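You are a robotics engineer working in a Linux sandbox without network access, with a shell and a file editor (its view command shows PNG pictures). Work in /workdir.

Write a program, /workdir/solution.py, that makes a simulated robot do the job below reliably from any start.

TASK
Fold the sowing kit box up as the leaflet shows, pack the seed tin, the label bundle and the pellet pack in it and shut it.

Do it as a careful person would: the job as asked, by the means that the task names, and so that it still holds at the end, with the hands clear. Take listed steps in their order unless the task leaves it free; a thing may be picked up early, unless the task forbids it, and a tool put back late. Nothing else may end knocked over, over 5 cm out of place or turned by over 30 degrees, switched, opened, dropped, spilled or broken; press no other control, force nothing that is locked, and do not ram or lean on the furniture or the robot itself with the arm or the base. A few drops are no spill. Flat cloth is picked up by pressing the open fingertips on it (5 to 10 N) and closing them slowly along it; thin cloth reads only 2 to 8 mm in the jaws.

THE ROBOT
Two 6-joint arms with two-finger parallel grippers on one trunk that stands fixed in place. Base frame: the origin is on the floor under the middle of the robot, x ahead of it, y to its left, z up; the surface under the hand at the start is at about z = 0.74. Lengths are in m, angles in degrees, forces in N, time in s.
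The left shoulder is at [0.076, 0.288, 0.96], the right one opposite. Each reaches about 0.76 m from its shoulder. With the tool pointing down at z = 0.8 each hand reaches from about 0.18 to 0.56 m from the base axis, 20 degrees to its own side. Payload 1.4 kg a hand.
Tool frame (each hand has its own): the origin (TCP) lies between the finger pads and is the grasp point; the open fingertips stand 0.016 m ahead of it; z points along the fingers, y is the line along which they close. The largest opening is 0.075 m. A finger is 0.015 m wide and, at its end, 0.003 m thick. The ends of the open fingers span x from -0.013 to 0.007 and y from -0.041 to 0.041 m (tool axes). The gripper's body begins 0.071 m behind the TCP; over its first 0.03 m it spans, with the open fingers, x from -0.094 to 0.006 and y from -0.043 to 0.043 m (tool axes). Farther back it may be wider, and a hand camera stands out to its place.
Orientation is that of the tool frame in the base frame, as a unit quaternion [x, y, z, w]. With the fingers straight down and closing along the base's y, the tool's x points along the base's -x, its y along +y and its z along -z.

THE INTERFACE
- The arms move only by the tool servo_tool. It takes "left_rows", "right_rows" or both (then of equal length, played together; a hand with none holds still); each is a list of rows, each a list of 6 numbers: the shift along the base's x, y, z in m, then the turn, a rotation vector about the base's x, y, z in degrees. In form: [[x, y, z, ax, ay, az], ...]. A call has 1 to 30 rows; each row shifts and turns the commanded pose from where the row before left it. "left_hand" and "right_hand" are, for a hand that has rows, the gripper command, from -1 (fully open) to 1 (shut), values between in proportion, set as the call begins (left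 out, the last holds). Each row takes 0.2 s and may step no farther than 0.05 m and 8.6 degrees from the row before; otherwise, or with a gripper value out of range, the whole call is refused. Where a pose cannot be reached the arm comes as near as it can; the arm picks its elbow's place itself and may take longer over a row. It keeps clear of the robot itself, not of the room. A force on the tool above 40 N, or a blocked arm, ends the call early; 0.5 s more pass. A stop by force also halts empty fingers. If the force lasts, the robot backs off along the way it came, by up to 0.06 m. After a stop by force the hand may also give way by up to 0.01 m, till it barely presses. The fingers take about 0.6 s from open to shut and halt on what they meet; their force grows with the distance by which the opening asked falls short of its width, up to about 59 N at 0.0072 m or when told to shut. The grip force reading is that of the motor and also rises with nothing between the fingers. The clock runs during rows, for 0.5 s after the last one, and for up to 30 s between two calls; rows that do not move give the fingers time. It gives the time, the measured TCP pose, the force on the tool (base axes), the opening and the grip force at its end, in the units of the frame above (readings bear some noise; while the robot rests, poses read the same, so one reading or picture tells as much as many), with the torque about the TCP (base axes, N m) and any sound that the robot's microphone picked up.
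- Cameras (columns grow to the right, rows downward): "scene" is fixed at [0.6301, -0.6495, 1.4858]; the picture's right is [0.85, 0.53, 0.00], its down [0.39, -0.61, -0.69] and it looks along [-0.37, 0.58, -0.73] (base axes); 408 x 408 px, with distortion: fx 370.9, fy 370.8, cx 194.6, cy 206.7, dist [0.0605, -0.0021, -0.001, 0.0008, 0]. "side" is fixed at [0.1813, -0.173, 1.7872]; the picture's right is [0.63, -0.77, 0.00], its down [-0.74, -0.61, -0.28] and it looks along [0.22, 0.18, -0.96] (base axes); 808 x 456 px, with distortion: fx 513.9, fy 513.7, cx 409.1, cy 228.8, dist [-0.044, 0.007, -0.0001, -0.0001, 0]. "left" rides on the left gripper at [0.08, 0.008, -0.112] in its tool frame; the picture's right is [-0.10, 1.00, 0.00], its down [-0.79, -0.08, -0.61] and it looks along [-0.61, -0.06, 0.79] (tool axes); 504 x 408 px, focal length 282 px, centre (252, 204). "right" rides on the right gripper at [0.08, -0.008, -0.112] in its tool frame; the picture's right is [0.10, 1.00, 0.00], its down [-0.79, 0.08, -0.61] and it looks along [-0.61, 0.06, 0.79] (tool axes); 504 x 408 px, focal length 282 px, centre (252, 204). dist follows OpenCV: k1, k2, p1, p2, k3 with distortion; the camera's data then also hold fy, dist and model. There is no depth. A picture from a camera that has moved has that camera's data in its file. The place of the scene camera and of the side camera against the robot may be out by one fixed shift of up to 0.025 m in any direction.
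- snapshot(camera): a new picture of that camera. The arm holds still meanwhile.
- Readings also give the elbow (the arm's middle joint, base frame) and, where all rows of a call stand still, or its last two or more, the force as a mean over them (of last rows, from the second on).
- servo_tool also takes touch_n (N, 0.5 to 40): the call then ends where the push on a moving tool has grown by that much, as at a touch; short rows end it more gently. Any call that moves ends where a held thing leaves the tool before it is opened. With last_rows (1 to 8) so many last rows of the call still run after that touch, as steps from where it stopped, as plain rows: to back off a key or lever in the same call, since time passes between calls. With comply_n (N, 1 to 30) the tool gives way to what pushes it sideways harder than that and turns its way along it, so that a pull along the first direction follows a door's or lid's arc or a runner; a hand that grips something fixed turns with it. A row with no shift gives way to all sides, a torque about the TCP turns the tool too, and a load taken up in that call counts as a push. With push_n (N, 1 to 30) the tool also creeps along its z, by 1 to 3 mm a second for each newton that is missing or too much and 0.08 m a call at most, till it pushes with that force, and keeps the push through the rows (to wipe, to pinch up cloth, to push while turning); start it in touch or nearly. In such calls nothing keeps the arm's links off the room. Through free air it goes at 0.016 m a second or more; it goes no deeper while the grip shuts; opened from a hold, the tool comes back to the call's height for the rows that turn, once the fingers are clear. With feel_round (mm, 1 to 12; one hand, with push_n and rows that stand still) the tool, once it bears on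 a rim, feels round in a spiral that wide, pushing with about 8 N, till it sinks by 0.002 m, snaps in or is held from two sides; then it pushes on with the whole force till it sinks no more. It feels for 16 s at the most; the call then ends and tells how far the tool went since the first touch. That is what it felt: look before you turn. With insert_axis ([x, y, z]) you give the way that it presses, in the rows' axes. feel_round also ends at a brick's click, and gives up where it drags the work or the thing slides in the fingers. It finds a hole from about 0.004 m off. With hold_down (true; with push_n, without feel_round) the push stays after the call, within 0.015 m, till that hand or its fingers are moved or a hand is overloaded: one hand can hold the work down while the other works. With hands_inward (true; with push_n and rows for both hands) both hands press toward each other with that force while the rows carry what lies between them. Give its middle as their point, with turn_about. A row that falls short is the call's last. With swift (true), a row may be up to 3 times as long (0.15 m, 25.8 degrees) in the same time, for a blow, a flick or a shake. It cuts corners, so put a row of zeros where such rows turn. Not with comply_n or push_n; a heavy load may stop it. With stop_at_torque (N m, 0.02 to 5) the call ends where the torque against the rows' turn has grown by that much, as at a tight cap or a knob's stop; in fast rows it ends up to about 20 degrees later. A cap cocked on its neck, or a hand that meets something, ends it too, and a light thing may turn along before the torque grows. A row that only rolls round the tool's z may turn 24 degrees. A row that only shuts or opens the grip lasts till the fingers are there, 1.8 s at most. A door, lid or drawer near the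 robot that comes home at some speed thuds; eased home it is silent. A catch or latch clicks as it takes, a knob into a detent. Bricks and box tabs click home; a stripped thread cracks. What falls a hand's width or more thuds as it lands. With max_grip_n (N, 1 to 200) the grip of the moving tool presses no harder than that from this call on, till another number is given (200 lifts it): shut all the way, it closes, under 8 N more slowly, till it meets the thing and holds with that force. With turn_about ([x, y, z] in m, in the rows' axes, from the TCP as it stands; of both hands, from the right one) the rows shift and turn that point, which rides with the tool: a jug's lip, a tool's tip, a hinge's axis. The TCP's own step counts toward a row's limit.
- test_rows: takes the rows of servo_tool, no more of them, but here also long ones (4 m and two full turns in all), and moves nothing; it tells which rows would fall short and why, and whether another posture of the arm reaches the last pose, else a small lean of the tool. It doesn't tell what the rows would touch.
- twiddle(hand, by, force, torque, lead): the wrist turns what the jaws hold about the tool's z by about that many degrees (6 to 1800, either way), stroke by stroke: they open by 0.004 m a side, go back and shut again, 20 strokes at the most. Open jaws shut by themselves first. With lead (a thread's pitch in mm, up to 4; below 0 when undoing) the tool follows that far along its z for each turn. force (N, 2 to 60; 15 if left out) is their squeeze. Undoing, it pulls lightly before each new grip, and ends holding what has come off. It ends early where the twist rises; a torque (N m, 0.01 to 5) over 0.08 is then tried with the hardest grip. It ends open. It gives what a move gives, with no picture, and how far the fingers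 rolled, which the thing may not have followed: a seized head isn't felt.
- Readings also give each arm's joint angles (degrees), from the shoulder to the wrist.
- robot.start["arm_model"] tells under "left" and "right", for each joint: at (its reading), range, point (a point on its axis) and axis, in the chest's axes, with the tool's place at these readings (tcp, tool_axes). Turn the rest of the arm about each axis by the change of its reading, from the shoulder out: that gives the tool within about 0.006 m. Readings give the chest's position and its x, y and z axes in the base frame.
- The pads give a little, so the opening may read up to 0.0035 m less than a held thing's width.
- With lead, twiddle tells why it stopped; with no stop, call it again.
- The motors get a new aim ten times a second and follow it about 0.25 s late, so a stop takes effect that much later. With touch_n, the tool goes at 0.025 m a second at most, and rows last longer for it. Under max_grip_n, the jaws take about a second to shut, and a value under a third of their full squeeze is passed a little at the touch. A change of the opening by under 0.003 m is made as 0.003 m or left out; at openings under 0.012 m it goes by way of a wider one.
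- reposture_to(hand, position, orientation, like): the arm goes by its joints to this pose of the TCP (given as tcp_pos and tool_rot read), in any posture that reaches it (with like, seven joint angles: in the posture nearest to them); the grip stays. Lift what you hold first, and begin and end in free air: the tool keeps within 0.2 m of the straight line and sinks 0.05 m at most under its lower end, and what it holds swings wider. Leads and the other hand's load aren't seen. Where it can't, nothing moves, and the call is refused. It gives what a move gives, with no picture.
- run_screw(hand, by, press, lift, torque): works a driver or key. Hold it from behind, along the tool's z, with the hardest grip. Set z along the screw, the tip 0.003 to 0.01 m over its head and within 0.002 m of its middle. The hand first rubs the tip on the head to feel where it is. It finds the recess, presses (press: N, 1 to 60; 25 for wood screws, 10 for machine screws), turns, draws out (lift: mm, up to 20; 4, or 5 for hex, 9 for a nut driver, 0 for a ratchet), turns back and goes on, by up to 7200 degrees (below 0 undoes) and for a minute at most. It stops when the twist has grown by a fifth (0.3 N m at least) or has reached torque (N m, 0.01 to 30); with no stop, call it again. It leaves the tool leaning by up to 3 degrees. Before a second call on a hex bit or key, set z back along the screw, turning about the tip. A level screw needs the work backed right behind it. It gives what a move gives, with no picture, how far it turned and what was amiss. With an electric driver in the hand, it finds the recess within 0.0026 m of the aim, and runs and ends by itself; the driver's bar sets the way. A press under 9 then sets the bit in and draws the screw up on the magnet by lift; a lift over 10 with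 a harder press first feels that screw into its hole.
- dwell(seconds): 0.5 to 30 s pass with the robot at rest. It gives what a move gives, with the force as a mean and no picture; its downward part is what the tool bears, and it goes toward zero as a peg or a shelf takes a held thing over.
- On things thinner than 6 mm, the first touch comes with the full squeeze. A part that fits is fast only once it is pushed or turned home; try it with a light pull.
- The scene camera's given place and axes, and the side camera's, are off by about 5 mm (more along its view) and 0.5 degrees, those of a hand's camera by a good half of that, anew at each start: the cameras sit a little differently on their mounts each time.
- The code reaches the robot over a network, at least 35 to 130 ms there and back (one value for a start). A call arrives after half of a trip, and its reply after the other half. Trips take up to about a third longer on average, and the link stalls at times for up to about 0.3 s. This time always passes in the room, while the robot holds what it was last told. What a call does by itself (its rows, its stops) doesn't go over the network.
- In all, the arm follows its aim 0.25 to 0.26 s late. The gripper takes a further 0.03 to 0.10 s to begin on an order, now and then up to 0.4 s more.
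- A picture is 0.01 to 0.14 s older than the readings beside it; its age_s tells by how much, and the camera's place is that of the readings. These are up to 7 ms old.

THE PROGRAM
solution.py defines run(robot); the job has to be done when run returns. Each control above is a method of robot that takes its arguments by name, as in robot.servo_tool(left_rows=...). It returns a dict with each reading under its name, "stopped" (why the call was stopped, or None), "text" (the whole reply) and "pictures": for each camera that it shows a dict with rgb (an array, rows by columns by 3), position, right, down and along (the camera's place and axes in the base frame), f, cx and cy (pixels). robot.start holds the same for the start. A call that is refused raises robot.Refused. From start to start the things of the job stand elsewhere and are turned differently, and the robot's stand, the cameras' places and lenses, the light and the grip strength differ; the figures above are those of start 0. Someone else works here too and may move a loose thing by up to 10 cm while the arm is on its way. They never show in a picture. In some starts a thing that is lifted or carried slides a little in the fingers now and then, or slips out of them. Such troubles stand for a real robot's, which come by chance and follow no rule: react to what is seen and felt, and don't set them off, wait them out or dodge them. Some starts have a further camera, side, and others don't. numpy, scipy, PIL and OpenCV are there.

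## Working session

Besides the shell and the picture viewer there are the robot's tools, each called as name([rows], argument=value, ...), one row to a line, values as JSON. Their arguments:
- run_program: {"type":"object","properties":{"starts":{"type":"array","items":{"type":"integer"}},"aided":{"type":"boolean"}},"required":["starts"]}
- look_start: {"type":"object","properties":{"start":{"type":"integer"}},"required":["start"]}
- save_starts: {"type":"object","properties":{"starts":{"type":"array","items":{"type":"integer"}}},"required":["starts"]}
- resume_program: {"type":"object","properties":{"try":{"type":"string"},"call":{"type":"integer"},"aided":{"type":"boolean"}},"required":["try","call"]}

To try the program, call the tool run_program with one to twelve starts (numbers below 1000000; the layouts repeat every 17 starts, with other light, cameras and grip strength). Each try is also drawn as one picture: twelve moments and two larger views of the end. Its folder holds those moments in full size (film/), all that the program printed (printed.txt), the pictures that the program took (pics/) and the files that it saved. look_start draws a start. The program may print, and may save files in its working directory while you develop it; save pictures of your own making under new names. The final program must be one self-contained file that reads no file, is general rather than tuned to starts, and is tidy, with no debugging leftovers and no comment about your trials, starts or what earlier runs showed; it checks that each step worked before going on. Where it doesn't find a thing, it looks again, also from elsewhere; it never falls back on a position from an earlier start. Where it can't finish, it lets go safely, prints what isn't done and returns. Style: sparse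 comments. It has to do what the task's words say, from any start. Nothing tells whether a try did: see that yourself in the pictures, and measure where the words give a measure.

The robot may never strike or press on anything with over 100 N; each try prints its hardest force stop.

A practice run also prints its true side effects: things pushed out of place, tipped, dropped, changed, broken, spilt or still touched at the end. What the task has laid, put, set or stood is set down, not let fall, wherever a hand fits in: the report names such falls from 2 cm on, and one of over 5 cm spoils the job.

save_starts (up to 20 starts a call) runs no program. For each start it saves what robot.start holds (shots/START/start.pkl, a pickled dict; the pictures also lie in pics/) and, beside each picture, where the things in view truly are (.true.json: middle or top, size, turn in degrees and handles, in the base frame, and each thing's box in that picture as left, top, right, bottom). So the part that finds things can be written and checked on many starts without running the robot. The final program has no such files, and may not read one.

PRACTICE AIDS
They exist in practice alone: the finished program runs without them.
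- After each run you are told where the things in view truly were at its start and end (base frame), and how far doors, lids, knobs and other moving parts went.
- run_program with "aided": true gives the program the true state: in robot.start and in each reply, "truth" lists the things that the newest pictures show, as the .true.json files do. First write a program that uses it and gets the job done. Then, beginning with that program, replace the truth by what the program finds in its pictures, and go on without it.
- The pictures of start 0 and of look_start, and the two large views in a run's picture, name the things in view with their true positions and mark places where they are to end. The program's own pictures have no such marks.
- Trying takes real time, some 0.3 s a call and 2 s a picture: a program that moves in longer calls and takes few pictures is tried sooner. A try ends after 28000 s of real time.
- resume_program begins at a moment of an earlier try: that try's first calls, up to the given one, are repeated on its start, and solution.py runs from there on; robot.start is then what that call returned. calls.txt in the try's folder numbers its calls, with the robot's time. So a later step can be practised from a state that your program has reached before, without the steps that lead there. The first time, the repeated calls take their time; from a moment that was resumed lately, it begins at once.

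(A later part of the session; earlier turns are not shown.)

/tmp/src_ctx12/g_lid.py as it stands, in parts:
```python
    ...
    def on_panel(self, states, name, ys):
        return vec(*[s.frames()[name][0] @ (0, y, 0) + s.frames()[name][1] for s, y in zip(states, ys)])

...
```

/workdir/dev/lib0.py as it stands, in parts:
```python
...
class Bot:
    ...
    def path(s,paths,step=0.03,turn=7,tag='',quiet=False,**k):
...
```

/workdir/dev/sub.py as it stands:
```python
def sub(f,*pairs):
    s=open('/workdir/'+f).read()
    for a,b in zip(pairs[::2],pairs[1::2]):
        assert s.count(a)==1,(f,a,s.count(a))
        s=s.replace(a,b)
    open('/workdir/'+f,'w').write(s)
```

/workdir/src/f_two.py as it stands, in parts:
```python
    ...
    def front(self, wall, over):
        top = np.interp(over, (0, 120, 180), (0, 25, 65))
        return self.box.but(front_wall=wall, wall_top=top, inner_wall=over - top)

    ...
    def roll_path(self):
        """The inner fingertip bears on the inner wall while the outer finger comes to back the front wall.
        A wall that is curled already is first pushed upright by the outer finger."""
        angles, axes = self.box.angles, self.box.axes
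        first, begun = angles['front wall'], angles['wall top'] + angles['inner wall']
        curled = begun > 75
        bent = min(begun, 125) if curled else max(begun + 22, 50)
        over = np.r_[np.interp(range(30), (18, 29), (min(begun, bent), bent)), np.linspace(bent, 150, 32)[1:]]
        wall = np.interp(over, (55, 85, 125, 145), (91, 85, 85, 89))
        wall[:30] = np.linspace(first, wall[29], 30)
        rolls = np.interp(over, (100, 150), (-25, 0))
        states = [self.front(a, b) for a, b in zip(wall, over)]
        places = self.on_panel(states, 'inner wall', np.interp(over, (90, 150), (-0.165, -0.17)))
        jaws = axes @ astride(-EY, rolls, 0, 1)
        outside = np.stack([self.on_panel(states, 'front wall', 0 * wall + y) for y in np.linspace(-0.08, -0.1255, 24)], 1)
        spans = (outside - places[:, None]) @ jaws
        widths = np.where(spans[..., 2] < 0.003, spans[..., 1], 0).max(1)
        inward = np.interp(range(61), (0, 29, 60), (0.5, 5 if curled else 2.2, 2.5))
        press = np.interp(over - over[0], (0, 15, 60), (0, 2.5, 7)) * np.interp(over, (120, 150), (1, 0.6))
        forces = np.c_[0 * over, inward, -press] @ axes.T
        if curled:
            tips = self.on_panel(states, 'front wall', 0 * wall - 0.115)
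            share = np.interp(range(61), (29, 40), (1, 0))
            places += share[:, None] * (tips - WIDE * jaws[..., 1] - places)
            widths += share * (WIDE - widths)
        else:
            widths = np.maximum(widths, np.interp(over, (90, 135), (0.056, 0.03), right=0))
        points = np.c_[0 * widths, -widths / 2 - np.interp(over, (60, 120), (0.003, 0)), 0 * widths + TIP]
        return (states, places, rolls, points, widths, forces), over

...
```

```bash
cd /workdir && ./rl 073 | sed -n '/#553/,$p' | head -50; python - <<'E'
import sys; sys.path.insert(0,'dev')
from sub import sub
sub('src/f_two.py',"""        top = np.interp(over, (0, 120, 180), (0, 25, 65))
""","""        top = np.interp(over, (0, 55, 120, 180), (0, 10, 68, 85))
""",
"""        places = self.on_panel(states, 'inner wall', np.interp(over, (90, 150), (-0.165, -0.17)))
""","""        places = self.on_panel(states, 'inner wall', np.interp(over, (50, 150), (-0.15, -0.17)))
""",
"""        inward = np.interp(range(61), (0, 29, 60), (0.5, 5 if curled else 2.2, 2.5))
        press = np.interp(over - over[0], (0, 15, 60), (0, 2.5, 7)) * np.interp(over, (120, 150), (1, 0.6))
""","""        inward = np.interp(range(61), (0, 22, 31, 45, 60), (0.5, 5 if curled else 1.8, 5, 3.5, 2.5))
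        press = np.interp(over - over[0], (0, 25, 50), (0, 4, 7.5)) * np.interp(over, (90, 150), (1, 0.55))
""")
E
./mk 'OPT.update(until="lift the .*wing|fold the .*wing", limit=1)' - 068_start0:409 063_start0:457 063_start4:587 065_start0:524 071_start4:618 070_start0:581 | tail -3
```

```text
#553 R[0 -77 19] w16 f[1 5 -8] WT=71 IW=109
#554 R[-0 -78 19] w18 f[2 4 -8] 
#555 R[0 -78 20] w20 f[0 5 -8] WT=72 IW=108
#556 R[3 -78 17] w26 f[2 1 -3] FW=90 WT=64 IW=112 LEANT
#557 R[2 -78 18] w60 f[-0 -0 -1] FW=85 WT=48 IW=90 LFE=89 LEANT
#558 R[4 -78 83] w60 f[-0 -1 0] FW=52 WT=41 IW=72 LS=87 LFE=85
#559 L[-7 49 67] w0 f[1 -1 1]  box 386 -47 2.2
#560 L[-65 134 232] w0 f[1 -0 -1] 
#562 R[-67 -118 237] w0 f[-0 -0 -0]  box 386 -47 2.1
LOOK #563 t970 cpu1.2 box 387 -76 2.7 err 0.9 -29.5 0.6 FW=52(+24) WT=41(-38) IW=72(+35) LS=87(-2) LFE=85 LBE=83 RS=88(+3) RFE=86 
STEP roll the front wall over the ears 2
roll 9.4 right -1 0 hold left [0.0 40.0 3.0] [-0.46 0.49 0.74]
#564 R[-33 -333 239] w0 f[-0 1 -1]  box 386 -47 2.2
#565 L[1 45 74] w0 f[-0 0 -0] 
#566 L[-0 44 11] w0 f[1 -1 -1] 
#567 L[2 41 12] w0 f[0 -1 -1] 
#568 L[4 39 14] w0 f[0 1 0] 
#569 L[1 42 7] w0 f[1 -3 -7]  box 386 -47 2.1
#570 L[1 45 4] w0 f[0 1 -11]  box 386 -47 2.2
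#571 R[0 -80 108] w74 f[0 1 -0] 
#572 R[2 -80 46] w74 f[-0 0 0] 
#573 R[-0 -68 43] w74 f[1 1 -0] FW=55
#574 R[-0 -56 47] w74 f[1 2 0] FW=69 LS=86 LFE=87 RFE=88 box 386 -47 2.1
#575 R[-0 -43 50] w75 f[1 3 1] FW=89 WT=40 LFE=90 RFE=90
#576 R[-0 -48 48] w65 f[-1 1 1] FW=87 LFE=89 RFE=89
#577 R[-1 -54 46] w58 f[2 3 1] FW=83
#578 R[-1 -58 42] w52 f[2 2 -2] FW=80 LFE=88
#579 R[-1 -62 38] w43 f[1 2 -2] FW=82 WT=41 IW=74 LFE=89
#580 R[-1 -64 35] w36 f[1 1 -1] FW=83 WT=44 IW=79
#581 R[-1 -65 28] w30 f[-0 0 -2] FW=86 WT=49 IW=89 LS=87
#582 R[0 -67 23] w27 f[2 0 -2] FW=88 WT=53 IW=96 LS=88
#583 R[0 -74 21] w8 f[-2 -2 -2] FW=90 WT=60 IW=119 LFE=90 RFE=90
#584 R[1 -75 21] w8 f[-4 -1 -2] 
#585 R[0 -75 20] w8 f[0 0 -2] 
  squeezed 8.1
#586 R[0 -75 20] w8 f[-1 -0 -2] 
#587 R[0 -75 20] w8 f[1 0 -1] 
#588 R[-0 -74 20] w9 f[2 3 -2] WT=63 IW=117
#589 R[-1 -74 20] w10 f[2 4 -4] WT=67 IW=113 box 387 -47 2.1
#590 R[-1 -75 20] w13 f[3 5 -7] WT=70 IW=110
#591 R[-1 -76 21] w15 f[1 5 -7] FW=91 BW=1 box 387 -47 2.2 tilt1
#592 R[-2 -77 20] w18 f[1 4 -8] WT=71 IW=109 BW=0 box 387 -47 2.2
#593 R[-2 -77 22] w20 f[0 5 -8] WT=72 BW=2 box 387 -47 2.2 tilt1
#594 R[1 -79 19] w23 f[0 1 -6] FW=90 WT=65 IW=115 BW=0 box 387 -46 2.7
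#595 R[1 -79 21] w60 f[2 0 -0] FW=84 WT=47 IW=87 LFE=89 RFE=89
#596 R[2 -78 86] w60 f[-2 -1 0] FW=52 WT=41 IW=72 LS=87 LFE=85 RFE=86
#597 L[-5 52 69] w0 f[-0 -0 1] LS=86 LFE=84 LBE=82 box 386 -46 2.8
#598 L[-64 138 231] w0 f[-0 1 0] 
#600 R[-69 -116 238] w0 f[0 -0 -0]  box 386 -46 2.7
LOOK #601 t1029 cpu1.1 box 386 -48 2.5 err -0.1 -1.9 -0.3 FW=52 WT=41(-22) IW=72(+19) LS=86(-4) LFE=84 LBE=82 RS=88 RFE=86 RBE=76 
```

resume_program(try="063_start4", call=587, aided=true)

```text
start 4: the program ran to its end; ended at 1137 s after 32 calls; force stops 0; side effects: none; picture: runs/074_start4/film.png
truly, at the start (base frame, m): sowing kit box middle [0.396, 0.126, 0.741], turned -4.0 degrees; seed tin middle [0.64, -0.06, 0.75], turned 154.0 degrees; sowing kit box inside top [0.396, 0.128, 0.743], turned -4.0 degrees; label bundle middle [0.54, -0.19, 0.749], turned 154.0 degrees; pellet pack middle [0.535, -0.094, 0.75], turned -54.0 degrees; sowing kit box left side middle [0.29, 0.133, 0.741], turned to -0.0 degrees (shut 90.0, open 0.0); sowing kit box inner wall middle [0.385, -0.029, 0.741], turned to 0.0 degrees (shut 90.0, open 0.0); sowing kit box left back ear middle [0.297, 0.233, 0.741], turned to 0.0 degrees (shut 90.0, open 0.0); sowing kit box wall top middle [0.387, -0.002, 0.741], turned to -0.0 degrees (shut 90.0, open 0.0); sowing kit box left front ear middle [0.283, 0.031, 0.741], turned to -0.0 degrees (shut 90.0, open 0.0); sowing kit box back wall middle [0.402, 0.227, 0.741], turned to -0.0 degrees (shut 90.0, open 0.0); sowing kit box front wall middle [0.389, 0.025, 0.741], turned to -0.0 degrees (shut 90.0, open 0.0); sowing kit box left lid wing middle [0.314, 0.331, 0.741], turned to 0.0 degrees (shut 90.0, open 0.0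); sowing kit box right front ear middle [0.494, 0.017, 0.741], turned to -0.0 degrees (shut 90.0, open 0.0); sowing kit box lid middle [0.409, 0.322, 0.741], turned to 0.0 degrees (shut 90.0, open 0.0); sowing kit box right side middle [0.501, 0.119, 0.741], turned to -0.0 degrees (shut 90.0, open 0.0)
truly, at the end (base frame, m): sowing kit box middle [0.444, -0.044, 0.741], turned 4.0 degrees; seed tin middle [0.64, -0.06, 0.75], turned 154.0 degrees; sowing kit box inside top [0.444, -0.042, 0.743], turned 4.0 degrees; label bundle middle [0.498, -0.28, 0.749], turned -180.0 degrees; pellet pack middle [0.377, -0.316, 0.75], turned -90.0 degrees; sowing kit box inner wall middle [0.451, -0.145, 0.81], turned to 21.4 degrees (shut 90.0, open 0.0); sowing kit box wall top middle [0.451, -0.15, 0.783], turned to 27.5 degrees (shut 90.0, open 0.0); sowing kit box left back ear middle [0.381, 0.035, 0.768], turned to 70.8 degrees (shut 90.0, open 0.0); sowing kit box left front ear middle [0.394, -0.124, 0.768], turned to 83.2 degrees (shut 90.0, open 0.0); sowing kit box front wall middle [0.45, -0.135, 0.761], turned to 52.7 degrees (shut 90.0, open 0.0); sowing kit box left side middle [0.361, -0.049, 0.766], turned to 84.4 degrees (shut 90.0, open 0.0); sowing kit box right back ear middle [0.497, 0.039, 0.768], turned to 78.2 degrees (shut 90.0, open 0.0); sowing kit box back wall middle [0.438, 0.057, 0.742], turned to 0.1 degrees (shut 90.0, open 0.0); sowing kit box right front ear middle [0.504, -0.117, 0.768], turned to 83.2 degrees (shut 90.0, open 0.0); sowing kit box left lid wing middle [0.336, 0.149, 0.742], turned to 0.2 degrees (shut 90.0, open 0.0); sowing kit box lid middle [0.432, 0.152, 0.742], turned to -0.1 degrees (shut 90.0, open 0.0)
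truly, parts that move: sowing kit box left side turns from 90 (shut) to 0 (open) degrees: -0 at the start, -0 to 84.4 on the way, 84.4 at the end; sowing kit box inner wall turns from 90 (shut) to 0 (open) degrees: 0 at the start, 0 to 43.3 on the way, 21.4 at the end; sowing kit box left back ear turns from 90 (shut) to 0 (open) degrees: 0 at the start, 0 to 70.8 on the way, 70.8 at the end; sowing kit box wall top turns from 90 (shut) to 0 (open) degrees: -0 at the start, -0 to 53.5 on the way, 27.5 at the end; sowing kit box left front ear turns from 90 (shut) to 0 (open) degrees: -0 at the start, -0 to 115.2 on the way, 83.2 at the end; sowing kit box back wall turns from 90 (shut) to 0 (open) degrees: -0 at the start, -0 to 0.1 on the way, 0.1 at the end; sowing kit box front wall turns from 90 (shut) to 0 (open) degrees: -0 at the start, -0 to 92.9 on the way, 52.7 at the end; sowing kit box left lid wing turns from 90 (shut) to 0 (open) degrees: 0 at the start, 0 to 0.2 on the way, 0.2 at the end
```

resume_program(try="068_start0", call=409, aided=true)

```text
start 0: the program ran to its end; ended at 791 s after 45 calls; force stops 0; side effects: none; picture: runs/075_start0/film.png
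truly, at the start (base frame, m): sowing kit box middle [0.406, 0.093, 0.741], turned 16.0 degrees; seed tin middle [0.613, -0.158, 0.75], turned 118.0 degrees; sowing kit box inside top [0.406, 0.094, 0.743], turned 16.0 degrees; label bundle middle [0.431, -0.2, 0.749], turned -17.0 degrees; pellet pack middle [0.342, -0.332, 0.75], turned -178.0 degrees; sowing kit box left side middle [0.305, 0.063, 0.741], turned to -0.0 degrees (shut 90.0, open 0.0); sowing kit box left back ear middle [0.277, 0.159, 0.741], turned to 0.0 degrees (shut 90.0, open 0.0); sowing kit box left front ear middle [0.334, -0.036, 0.741], turned to -0.0 degrees (shut 90.0, open 0.0); sowing kit box back wall middle [0.378, 0.189, 0.741], turned to -0.0 degrees (shut 90.0, open 0.0); sowing kit box front wall middle [0.435, -0.004, 0.741], turned to -0.0 degrees (shut 90.0, open 0.0); sowing kit box wall top middle [0.442, -0.03, 0.741], turned to -0.0 degrees (shut 90.0, open 0.0); sowing kit box inner wall middle [0.45, -0.056, 0.741], turned to 0.0 degrees (shut 90.0, open 0.0); sowing kit box right side middle [0.508, 0.122, 0.741], turned to -0.0 degrees (shut 90.0, open 0.0); sowing kit box left lid wing middle [0.258, 0.257, 0.741], turned to 0.0 degrees (shut 90.0, open 0.0); sowing kit box lid middle [0.351, 0.281, 0.741], turned to 0.0 degrees (shut 90.0, open 0.0); sowing kit box right back ear middle [0.479, 0.218, 0.741], turned to 0.0 degrees (shut 90.0, open 0.0)
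truly, at the end (base frame, m): sowing kit box middle [0.38, -0.043, 0.741], turned 1.0 degrees; seed tin middle [0.613, -0.158, 0.75], turned 118.0 degrees; sowing kit box inside top [0.38, -0.041, 0.743], turned 1.0 degrees; label bundle middle [0.467, -0.276, 0.749], turned -1.0 degrees; pellet pack middle [0.342, -0.332, 0.75], turned -178.0 degrees; sowing kit box wall top middle [0.381, -0.117, 0.79], turned to 81.0 degrees (shut 90.0, open 0.0); sowing kit box left back ear middle [0.324, 0.031, 0.765], turned to 85.8 degrees (shut 90.0, open 0.0); sowing kit box left front ear middle [0.329, -0.117, 0.766], turned to 89.6 degrees (shut 90.0, open 0.0); sowing kit box front wall middle [0.381, -0.12, 0.766], turned to 89.5 degrees (shut 90.0, open 0.0); sowing kit box inner wall middle [0.381, -0.113, 0.767], turned to 98.0 degrees (shut 90.0, open 0.0); sowing kit box back wall middle [0.378, 0.058, 0.742], turned to 0.2 degrees (shut 90.0, open 0.0); sowing kit box left lid wing middle [0.281, 0.155, 0.742], turned to 0.3 degrees (shut 90.0, open 0.0); sowing kit box left side middle [0.298, -0.044, 0.766], turned to 90.0 degrees (shut 90.0, open 0.0); sowing kit box right back ear middle [0.432, 0.034, 0.765], turned to 83.0 degrees (shut 90.0, open 0.0); sowing kit box lid middle [0.376, 0.153, 0.742], turned to -0.2 degrees (shut 90.0, open 0.0); sowing kit box right front ear middle [0.433, -0.115, 0.765], turned to 89.6 degrees (shut 90.0, open 0.0)
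truly, parts that move: sowing kit box left side turns from 90 (shut) to 0 (open) degrees: -0 at the start, -0 to 90 on the way, 90 at the end; sowing kit box left back ear turns from 90 (shut) to 0 (open) degrees: 0 at the start, 0 to 85.8 on the way, 85.8 at the end; sowing kit box left front ear turns from 90 (shut) to 0 (open) degrees: -0 at the start, -0 to 91.8 on the way, 89.6 at the end; sowing kit box back wall turns from 90 (shut) to 0 (open) degrees: -0 at the start, -0 to 0.5 on the way, 0.2 at the end; sowing kit box front wall turns from 90 (shut) to 0 (open) degrees: -0 at the start, -0 to 90.6 on the way, 89.5 at the end; sowing kit box wall top turns from 90 (shut) to 0 (open) degrees: -0 at the start, -0 to 97.4 on the way, 81 at the end; sowing kit box inner wall turns from 90 (shut) to 0 (open) degrees: 0 at the start, 0 to 108.3 on the way, 98 at the end; sowing kit box right side turns from 90 (shut) to 0 (open) degrees: -0 at the start, -0 to 91.9 on the way, 91.6 at the end
```

```bash
cd /workdir; ./rl 074 075 | grep -v '^#[0-9]* L' | head -100
```

```text
== runs/074_start4/out.txt
STEP roll the front wall over the ears 1
roll 15.4 right -1 0 hold left [-30.0 40.0 3.0] [-0.50 0.03 0.87]
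#588 R[-101 -328 230] w0 f[-1 0 -1]
#593 R[3 -171 101] w56 f[2 -0 -0] 
#594 R[3 -170 43] w56 f[0 -0 -1] 
#595 R[1 -169 43] w56 f[-1 -0 0] 
#596 R[3 -155 40] w56 f[-1 -1 -0] 
#597 R[-2 -144 45] w56 f[-2 1 1] FW=51 LFE=82 RFE=83 box 444 -44 3.8
#598 R[-2 -137 51] w56 f[2 0 1] FW=56 LS=83 LFE=83 RS=84 RFE=84
#599 R[1 -129 57] w55 f[2 1 1] FW=64 LFE=85 RFE=85
#600 R[2 -118 59] w55 f[-0 1 0] FW=72 WT=2 LFE=87 RS=83 RFE=86
#601 R[3 -110 60] w56 f[-2 1 -1] FW=79 IW=22 LFE=88 RFE=88
#602 R[2 -101 57] w55 f[-2 2 -2] FW=87 WT=3 IW=23 LFE=89 RFE=89
#603 R[1 -94 56] w55 f[3 3 -2] FW=91 WT=5 IW=26 LFE=90 RFE=90
#604 R[1 -90 53] w55 f[0 4 -4] WT=11 IW=36 LFE=96 RFE=96
#605 R[1 -87 51] w55 f[2 5 -7] FW=92 WT=14 IW=40 LFE=105 RFE=104
#606 R[1 -84 48] w55 f[0 5 -6] WT=21 IW=43 LFE=111 RFE=109
#607 R[1 -75 44] w48 f[2 5 -7] FW=93 WT=46 IW=42 LFE=115 RS=82 RFE=114
#608 R[1 -71 45] w44 f[2 7 -9] WT=48 IW=41 LFE=114 RS=83 RFE=113
#609 R[1 -69 46] w41 f[2 6 -11] WT=49 box 444 -44 3.9
#610 R[1 -68 45] w41 f[4 8 -13] WT=50 IW=40
#611 R[1 -68 45] w41 f[2 9 -17] WT=51 IW=38 LFE=115
#612 R[2 -69 44] w41 f[2 9 -18] FW=92 WT=53 LS=84 RS=84
#613 R[2 -69 44] w41 f[3 9 -18] WT=54 IW=37
#614 R[-1 -154 93] w75 f[0 -1 1] FW=53 WT=28 IW=21 LFE=83 RFE=83
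#618 R[-74 -145 247] w0 f[-1 -1 -0]  box 444 -44 3.8
LOOK #619 t1137 cpu1.1 box 445 -47 4.1 err 1.2 -2.9 0.3 FW=53(+4) WT=28(-8) IW=21(+2) LS=84(-2) LFE=83(-2) LBE=71 RS=84 RFE=83 RBE
STOPPED
== runs/075_start0/out.txt
STEP roll the front wall over the ears 1
roll 11.8 right -1 0 hold left [0.0 40.0 3.0] [-0.35 0.36 0.87]
#410 R[-22 -341 241] w0 f[1 -0 1]
#415 R[-0 -171 109] w56 f[1 0 -1] 
#416 R[-0 -171 49] w56 f[-1 -0 -1] 
#417 R[-1 -155 46] w56 f[1 -1 -1] FW=46
#418 R[-2 -148 48] w56 f[-1 0 -0] FW=50 WT=2 LFE=85 RFE=89
#419 R[-3 -141 51] w56 f[1 0 -0] FW=56 box 380 -44 1.0
#420 R[-2 -134 54] w56 f[1 -0 -1] FW=61 LFE=86
#421 R[-1 -127 58] w56 f[-0 0 0] FW=67 LFE=87
#422 R[-1 -119 60] w56 f[-0 1 -1] FW=73 LFE=88
#423 R[-1 -112 61] w56 f[2 2 -0] FW=78 IW=22
#424 R[-1 -104 60] w56 f[2 1 -2] FW=85 WT=3 LFE=89 RFE=90
#425 R[-0 -93 56] w56 f[2 4 -2] FW=90 WT=6 IW=28 LFE=90
#426 R[-1 -88 51] w56 f[1 4 -6] FW=91 WT=15 IW=44 box 380 -43 1.0
#427 R[-1 -82 45] w53 f[-1 4 -7] WT=33 IW=46
#428 R[-1 -76 42] w47 f[1 4 -7] WT=51 LFE=92
#429 R[-0 -62 37] w41 f[-0 1 -3] FW=90 WT=63 IW=43 LS=88 LFE=91
#430 R[-0 -61 35] w36 f[2 2 -5] WT=69 IW=46 LFE=90
#431 R[0 -61 29] w35 f[0 1 -3] WT=80 IW=45 LS=89 LFE=91
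#432 R[0 -63 23] w31 f[0 -0 -4] WT=92 LS=90 LFE=90
#433 R[-0 -65 21] w28 f[0 -0 -4] FW=88 WT=97 IW=48 box 380 -44 1.0
#434 R[0 -65 21] w28 f[1 1 -4] 
#435 R[1 -66 20] w28 f[1 0 -5] IW=49
#436 R[0 -72 21] w14 f[-1 2 -3] FW=89 WT=77 IW=92 box 380 -43 1.0
#437 R[0 -72 21] w14 f[-0 2 -3] WT=76 IW=93
#438 R[0 -72 21] w14 f[-1 1 -3] IW=94
  squeezed 13.7
#439 R[-0 -72 21] w14 f[0 1 -2] WT=75
#440 R[-0 -72 21] w14 f[0 1 -3] IW=95
#441 R[-0 -72 21] w14 f[1 2 -4] FW=90 WT=72 IW=98
#442 R[-0 -72 21] w14 f[0 4 -7] FW=91 IW=99 LFE=92 RFE=92
#443 R[-0 -76 21] w12 f[-0 3 -8] FW=90 IW=108 LFE=90 RFE=90
#444 R[-0 -76 21] w14 f[1 5 -8] WT=80 IW=100 heard: click, click
#445 R[-1 -77 21] w17 f[0 5 -7] FW=91
#446 R[-1 -77 22] w19 f[0 5 -7] WT=81
#447 R[1 -80 14] w24 f[1 2 -3] FW=90 IW=99 box 380 -43 0.9
#448 R[-1 -87 18] w60 f[1 0 -1] IW=98
#449 R[-0 -81 82] w60 f[1 1 -0] 
#453 R[-68 -127 238] w0 f[-1 1 -0]  box 380 -43 1.0
LOOK #454 t791 cpu1.2 box 380 -43 1.1 err -0.4 -0.1 0.1 FW=90 WT=81(-4) IW=98(+2) LS=90(-2) LFE=90(-6) LBE=86 RS=92(+2) RFE=90 RBE
STOPPED
```

```bash
cd /workdir && sed -n '/STEP fold the front wall up/,$p' runs/068_start0/out.txt | cut -c1-140 | grep -v '^#[0-9]* L[^R]*$'; sed -n '/STEP turn the left front ear/,/LOOK/p' runs/068_start0/out.txt | grep -o 'LS=[0-9]*\|LFE=[-0-9]*' | tr '\n' ' '
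```

```text
STEP fold the front wall up 1
front right -1 0 hold left [0.0 40.0 3.0] [-0.18 0.19 0.97]
#353 R[-22 -341 242] w0 f[-2 2 -1] 
#358 R[-1 -168 73] w40 f[-1 -0 -0] 
#359 R[-1 -167 13] w40 f[-2 1 -0] 
#360 L[-6 40 2] w0 f[-1 0 -15] R[-2 -154 13] w40 f[-0 2 -1] 
      err 0 0 [1 -0 -0] slid [-0 -1 0] ff [0.0 1.0 0.1] felt [-0.2 0.5 0.0]
#361 L[-6 41 2] w0 f[0 -1 -14] R[-2 -151 16] w40 f[-1 4 -0] WT=2 IW=23
      err 4 1 [1 10 3] slid [-0 -1 0] ff [0.0 1.6 -0.0] felt [-0.1 2.7 0.5]
#362 L[-6 39 3] w0 f[-1 -1 -13] R[-2 -143 19] w40 f[2 4 -2] FW=3 WT=4 IW=29
      err 4 4 [1 -0 0] slid [-0 -2 0] ff [0.0 1.6 -0.0] felt [-0.1 3.2 0.3]
#363 L[-6 39 3] w0 f[-1 -2 -13] R[-3 -133 33] w40 f[1 2 0] FW=8 WT=8 IW=35
      err 7 7 [1 -2 -0] slid [-1 -2 0] ff [-0.0 1.9 -0.2] felt [0.1 2.4 0.3]
#364 L[-6 40 3] w0 f[-0 -1 -14] R[-3 -126 41] w40 f[0 2 2] FW=12 WT=9 IW=38
      err 11 11 [1 0 1] slid [-0 -1 0] ff [0.0 1.7 -0.0] felt [0.2 1.7 1.2]
#365 L[-6 40 2] w0 f[1 0 -12] R[-3 -120 50] w40 f[1 3 2] FW=20 WT=10 IW=37
      err 16 15 [1 2 2] slid [-0 -1 0] ff [0.0 1.4 0.4] felt [0.3 1.7 2.1]
#366 L[-7 40 2] w0 f[1 0 -14] R[-2 -112 61] w40 f[-0 2 0] FW=31 WT=9 IW=35
      err 21 21 [1 0 -1] slid [-1 -1 0] ff [0.0 1.5 0.4] felt [0.1 2.4 1.4]
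#367 L[-6 39 2] w0 f[0 -1 -14] R[-3 -103 68] w40 f[3 2 0] FW=40 IW=34 LS=88 LFE=84 RS=85 RFE=81
      err 27 27 [1 0 -1] slid [-1 -2 0] ff [0.0 1.6 0.2] felt [0.1 2.8 1.0]
#368 L[-6 39 3] w0 f[-1 -1 -15] R[-2 -92 76] w40 f[0 2 0] FW=50 WT=8 LS=87 LFE=85 RFE=83
      err 33 33 [1 -0 -0] slid [-0 -2 0] ff [0.0 1.7 0.1] felt [0.3 2.7 0.9]
#369 L[-6 39 3] w0 f[-0 -1 -14] R[-3 -79 82] w40 f[2 2 1] FW=63 WT=7 IW=32 LFE=86 RFE=85
      err 39 39 [1 -1 0] slid [-1 -2 0] ff [-0.0 1.8 -0.1] felt [0.5 2.4 1.0]
#370 L[-7 39 3] w0 f[-0 -1 -16] R[-2 -64 86] w40 f[0 2 0] FW=74 IW=31 LFE=88 RFE=87
      err 45 46 [0 -2 0] slid [-1 -2 0] ff [0.0 1.9 -0.4] felt [0.6 2.1 0.9]
#371 L[-7 39 3] w0 f[-1 -0 -14] R[-1 -48 88] w40 f[0 2 -1] FW=86 WT=6 IW=30 LFE=89 RFE=89
      err 52 53 [-1 -3 -3] slid [-1 -2 0] ff [-0.0 1.9 -0.7] felt [0.3 1.7 -0.2]
#372 L[-7 40 2] w0 f[-0 -1 -13] R[-1 -37 84] w40 f[2 2 -1] FW=91 WT=10 IW=36 LFE=90 RFE=90
      err 59 58 [-1 1 -3] slid [-1 -1 0] ff [0.0 1.9 -1.1] felt [-0.0 2.3 -1.7]
#373 L[-6 39 3] w0 f[0 -2 -14] R[-1 -34 82] w40 f[-0 4 -2] WT=12 IW=39 RFE=91
      err 60 60 [0 0 -2] slid [0 -2 0] ff [0.0 1.9 -1.1] felt [-0.1 2.8 -2.3]
#374 L[-6 41 2] w0 f[0 0 -15] R[-2 -121 105] w40 f[-1 -1 0] FW=46 WT=1 IW=21 LFE=84 RFE=82
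#378 R[-68 -150 255] w0 f[-1 0 -0]  box 380 -43 1.1
LOOK #379 t667 cpu0.9 box 379 -43 1.1 err -1.3 -0.3 -0.0 FW=46(-4) WT=1(+4) IW=21(+3) LS=87(-4) LFE=84 LBE=86 RS=85(+2) RFE=82(-2) RBE=83 bu
STEP push the left side upright 1
left side right 45.0 0.0 90.0 0.0 hold left [0.0 150.0 3.0] [0.35 0.35 0.87]
   contact [24 24 24] [10 9 8]
#380 R[-22 -341 242] w0 f[-1 0 -0] 
#385 R[-114 -1 88] w0 f[-1 -1 0] 
#386 R[-113 -0 39] w0 f[-0 0 0] 
#387 L[-4 153 2] w0 f[-0 -0 -18] R[-96 -1 39] w0 f[1 1 -0] 
      err 0 3 [-1 0 -1] slid [-1 -0 0] ff [0.4 -0.0 0.0] felt [0.1 -0.4 -0.3]
#388 L[-4 154 2] w0 f[2 0 -20] R[-91 0 38] w0 f[2 2 -0] 
      err 12 12 [-1 -0 -0] slid [-0 -0 0] ff [0.7 -0.0 -0.0] felt [0.0 -0.3 -0.1]
#389 R[-96 -3 85] w0 f[2 2 0] 
#393 R[-104 -100 255] w0 f[-0 -0 -1]  box 380 -43 1.2
LOOK #394 t700 cpu0.6 box 380 -44 1.1 err -0.3 -0.8 -0.2 FW=46 IW=21 LS=87 LFE=84 LBE=86 RS=85 RFE=82 RBE=83 bundle[13 -1]0
STEP push the right side upright 1
right side right 270.0 15.0 0.0 0.0 hold left [-0.0 100.0 3.0] [0.00 0.26 0.97]
   contact [17 14 9] [7 6 5]
#395 R[-22 -340 242] w0 f[-0 0 0]  box 380 -43 1.1
#400 R[109 -2 87] w0 f[2 1 0]  box 380 -43 1.0
#401 R[109 -3 38] w0 f[4 1 0] 
#402 L[-6 100 2] w0 f[0 -2 -21] R[91 -5 33] w0 f[-3 -1 0] FW=45 RS=88 RFE=85
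      err 0 4 [2 3 4] slid [-0 -0 0] ff [-0.4 0.0 0.1] felt [-0.3 -0.1 1.0]
#403 L[-6 100 2] w0 f[-1 -0 -21] R[87 -2 38] w0 f[-2 -0 1] RS=92 RFE=88
      err 12 11 [-1 1 0] slid [-0 -0 0] ff [-1.1 0.0 0.0] felt [-1.0 0.1 0.6]
#404 R[92 -3 83] w0 f[3 1 -0] 
#408 R[-9 -126 238] w0 f[-0 0 0]  box 380 -43 1.1
LOOK #409 t728 cpu0.4 box 379 -46 0.9 err -1.1 -3.3 -0.2 FW=45 IW=21 LS=87 LFE=84 LBE=86 RS=92 RFE=88(-2) RBE=83 bundle[13 -2]1 t pack[-2 -6
STOPPED
LFE=-39 LS=95 LFE=-30 LS=94 LFE=-23 LFE=-15 LFE=-7 LFE=4 LFE=11 LFE=16 LFE=27 LFE=40 LFE=51 LS=93 LFE=59 LS=91 LFE=71 LS=90 LFE=86 LS=89 LFE=101 LFE=106 LS=88 LFE=110 LFE=128 LFE=149 LS=85 LFE=161 LS=84 LFE=83 LS=84 LFE=83 
```

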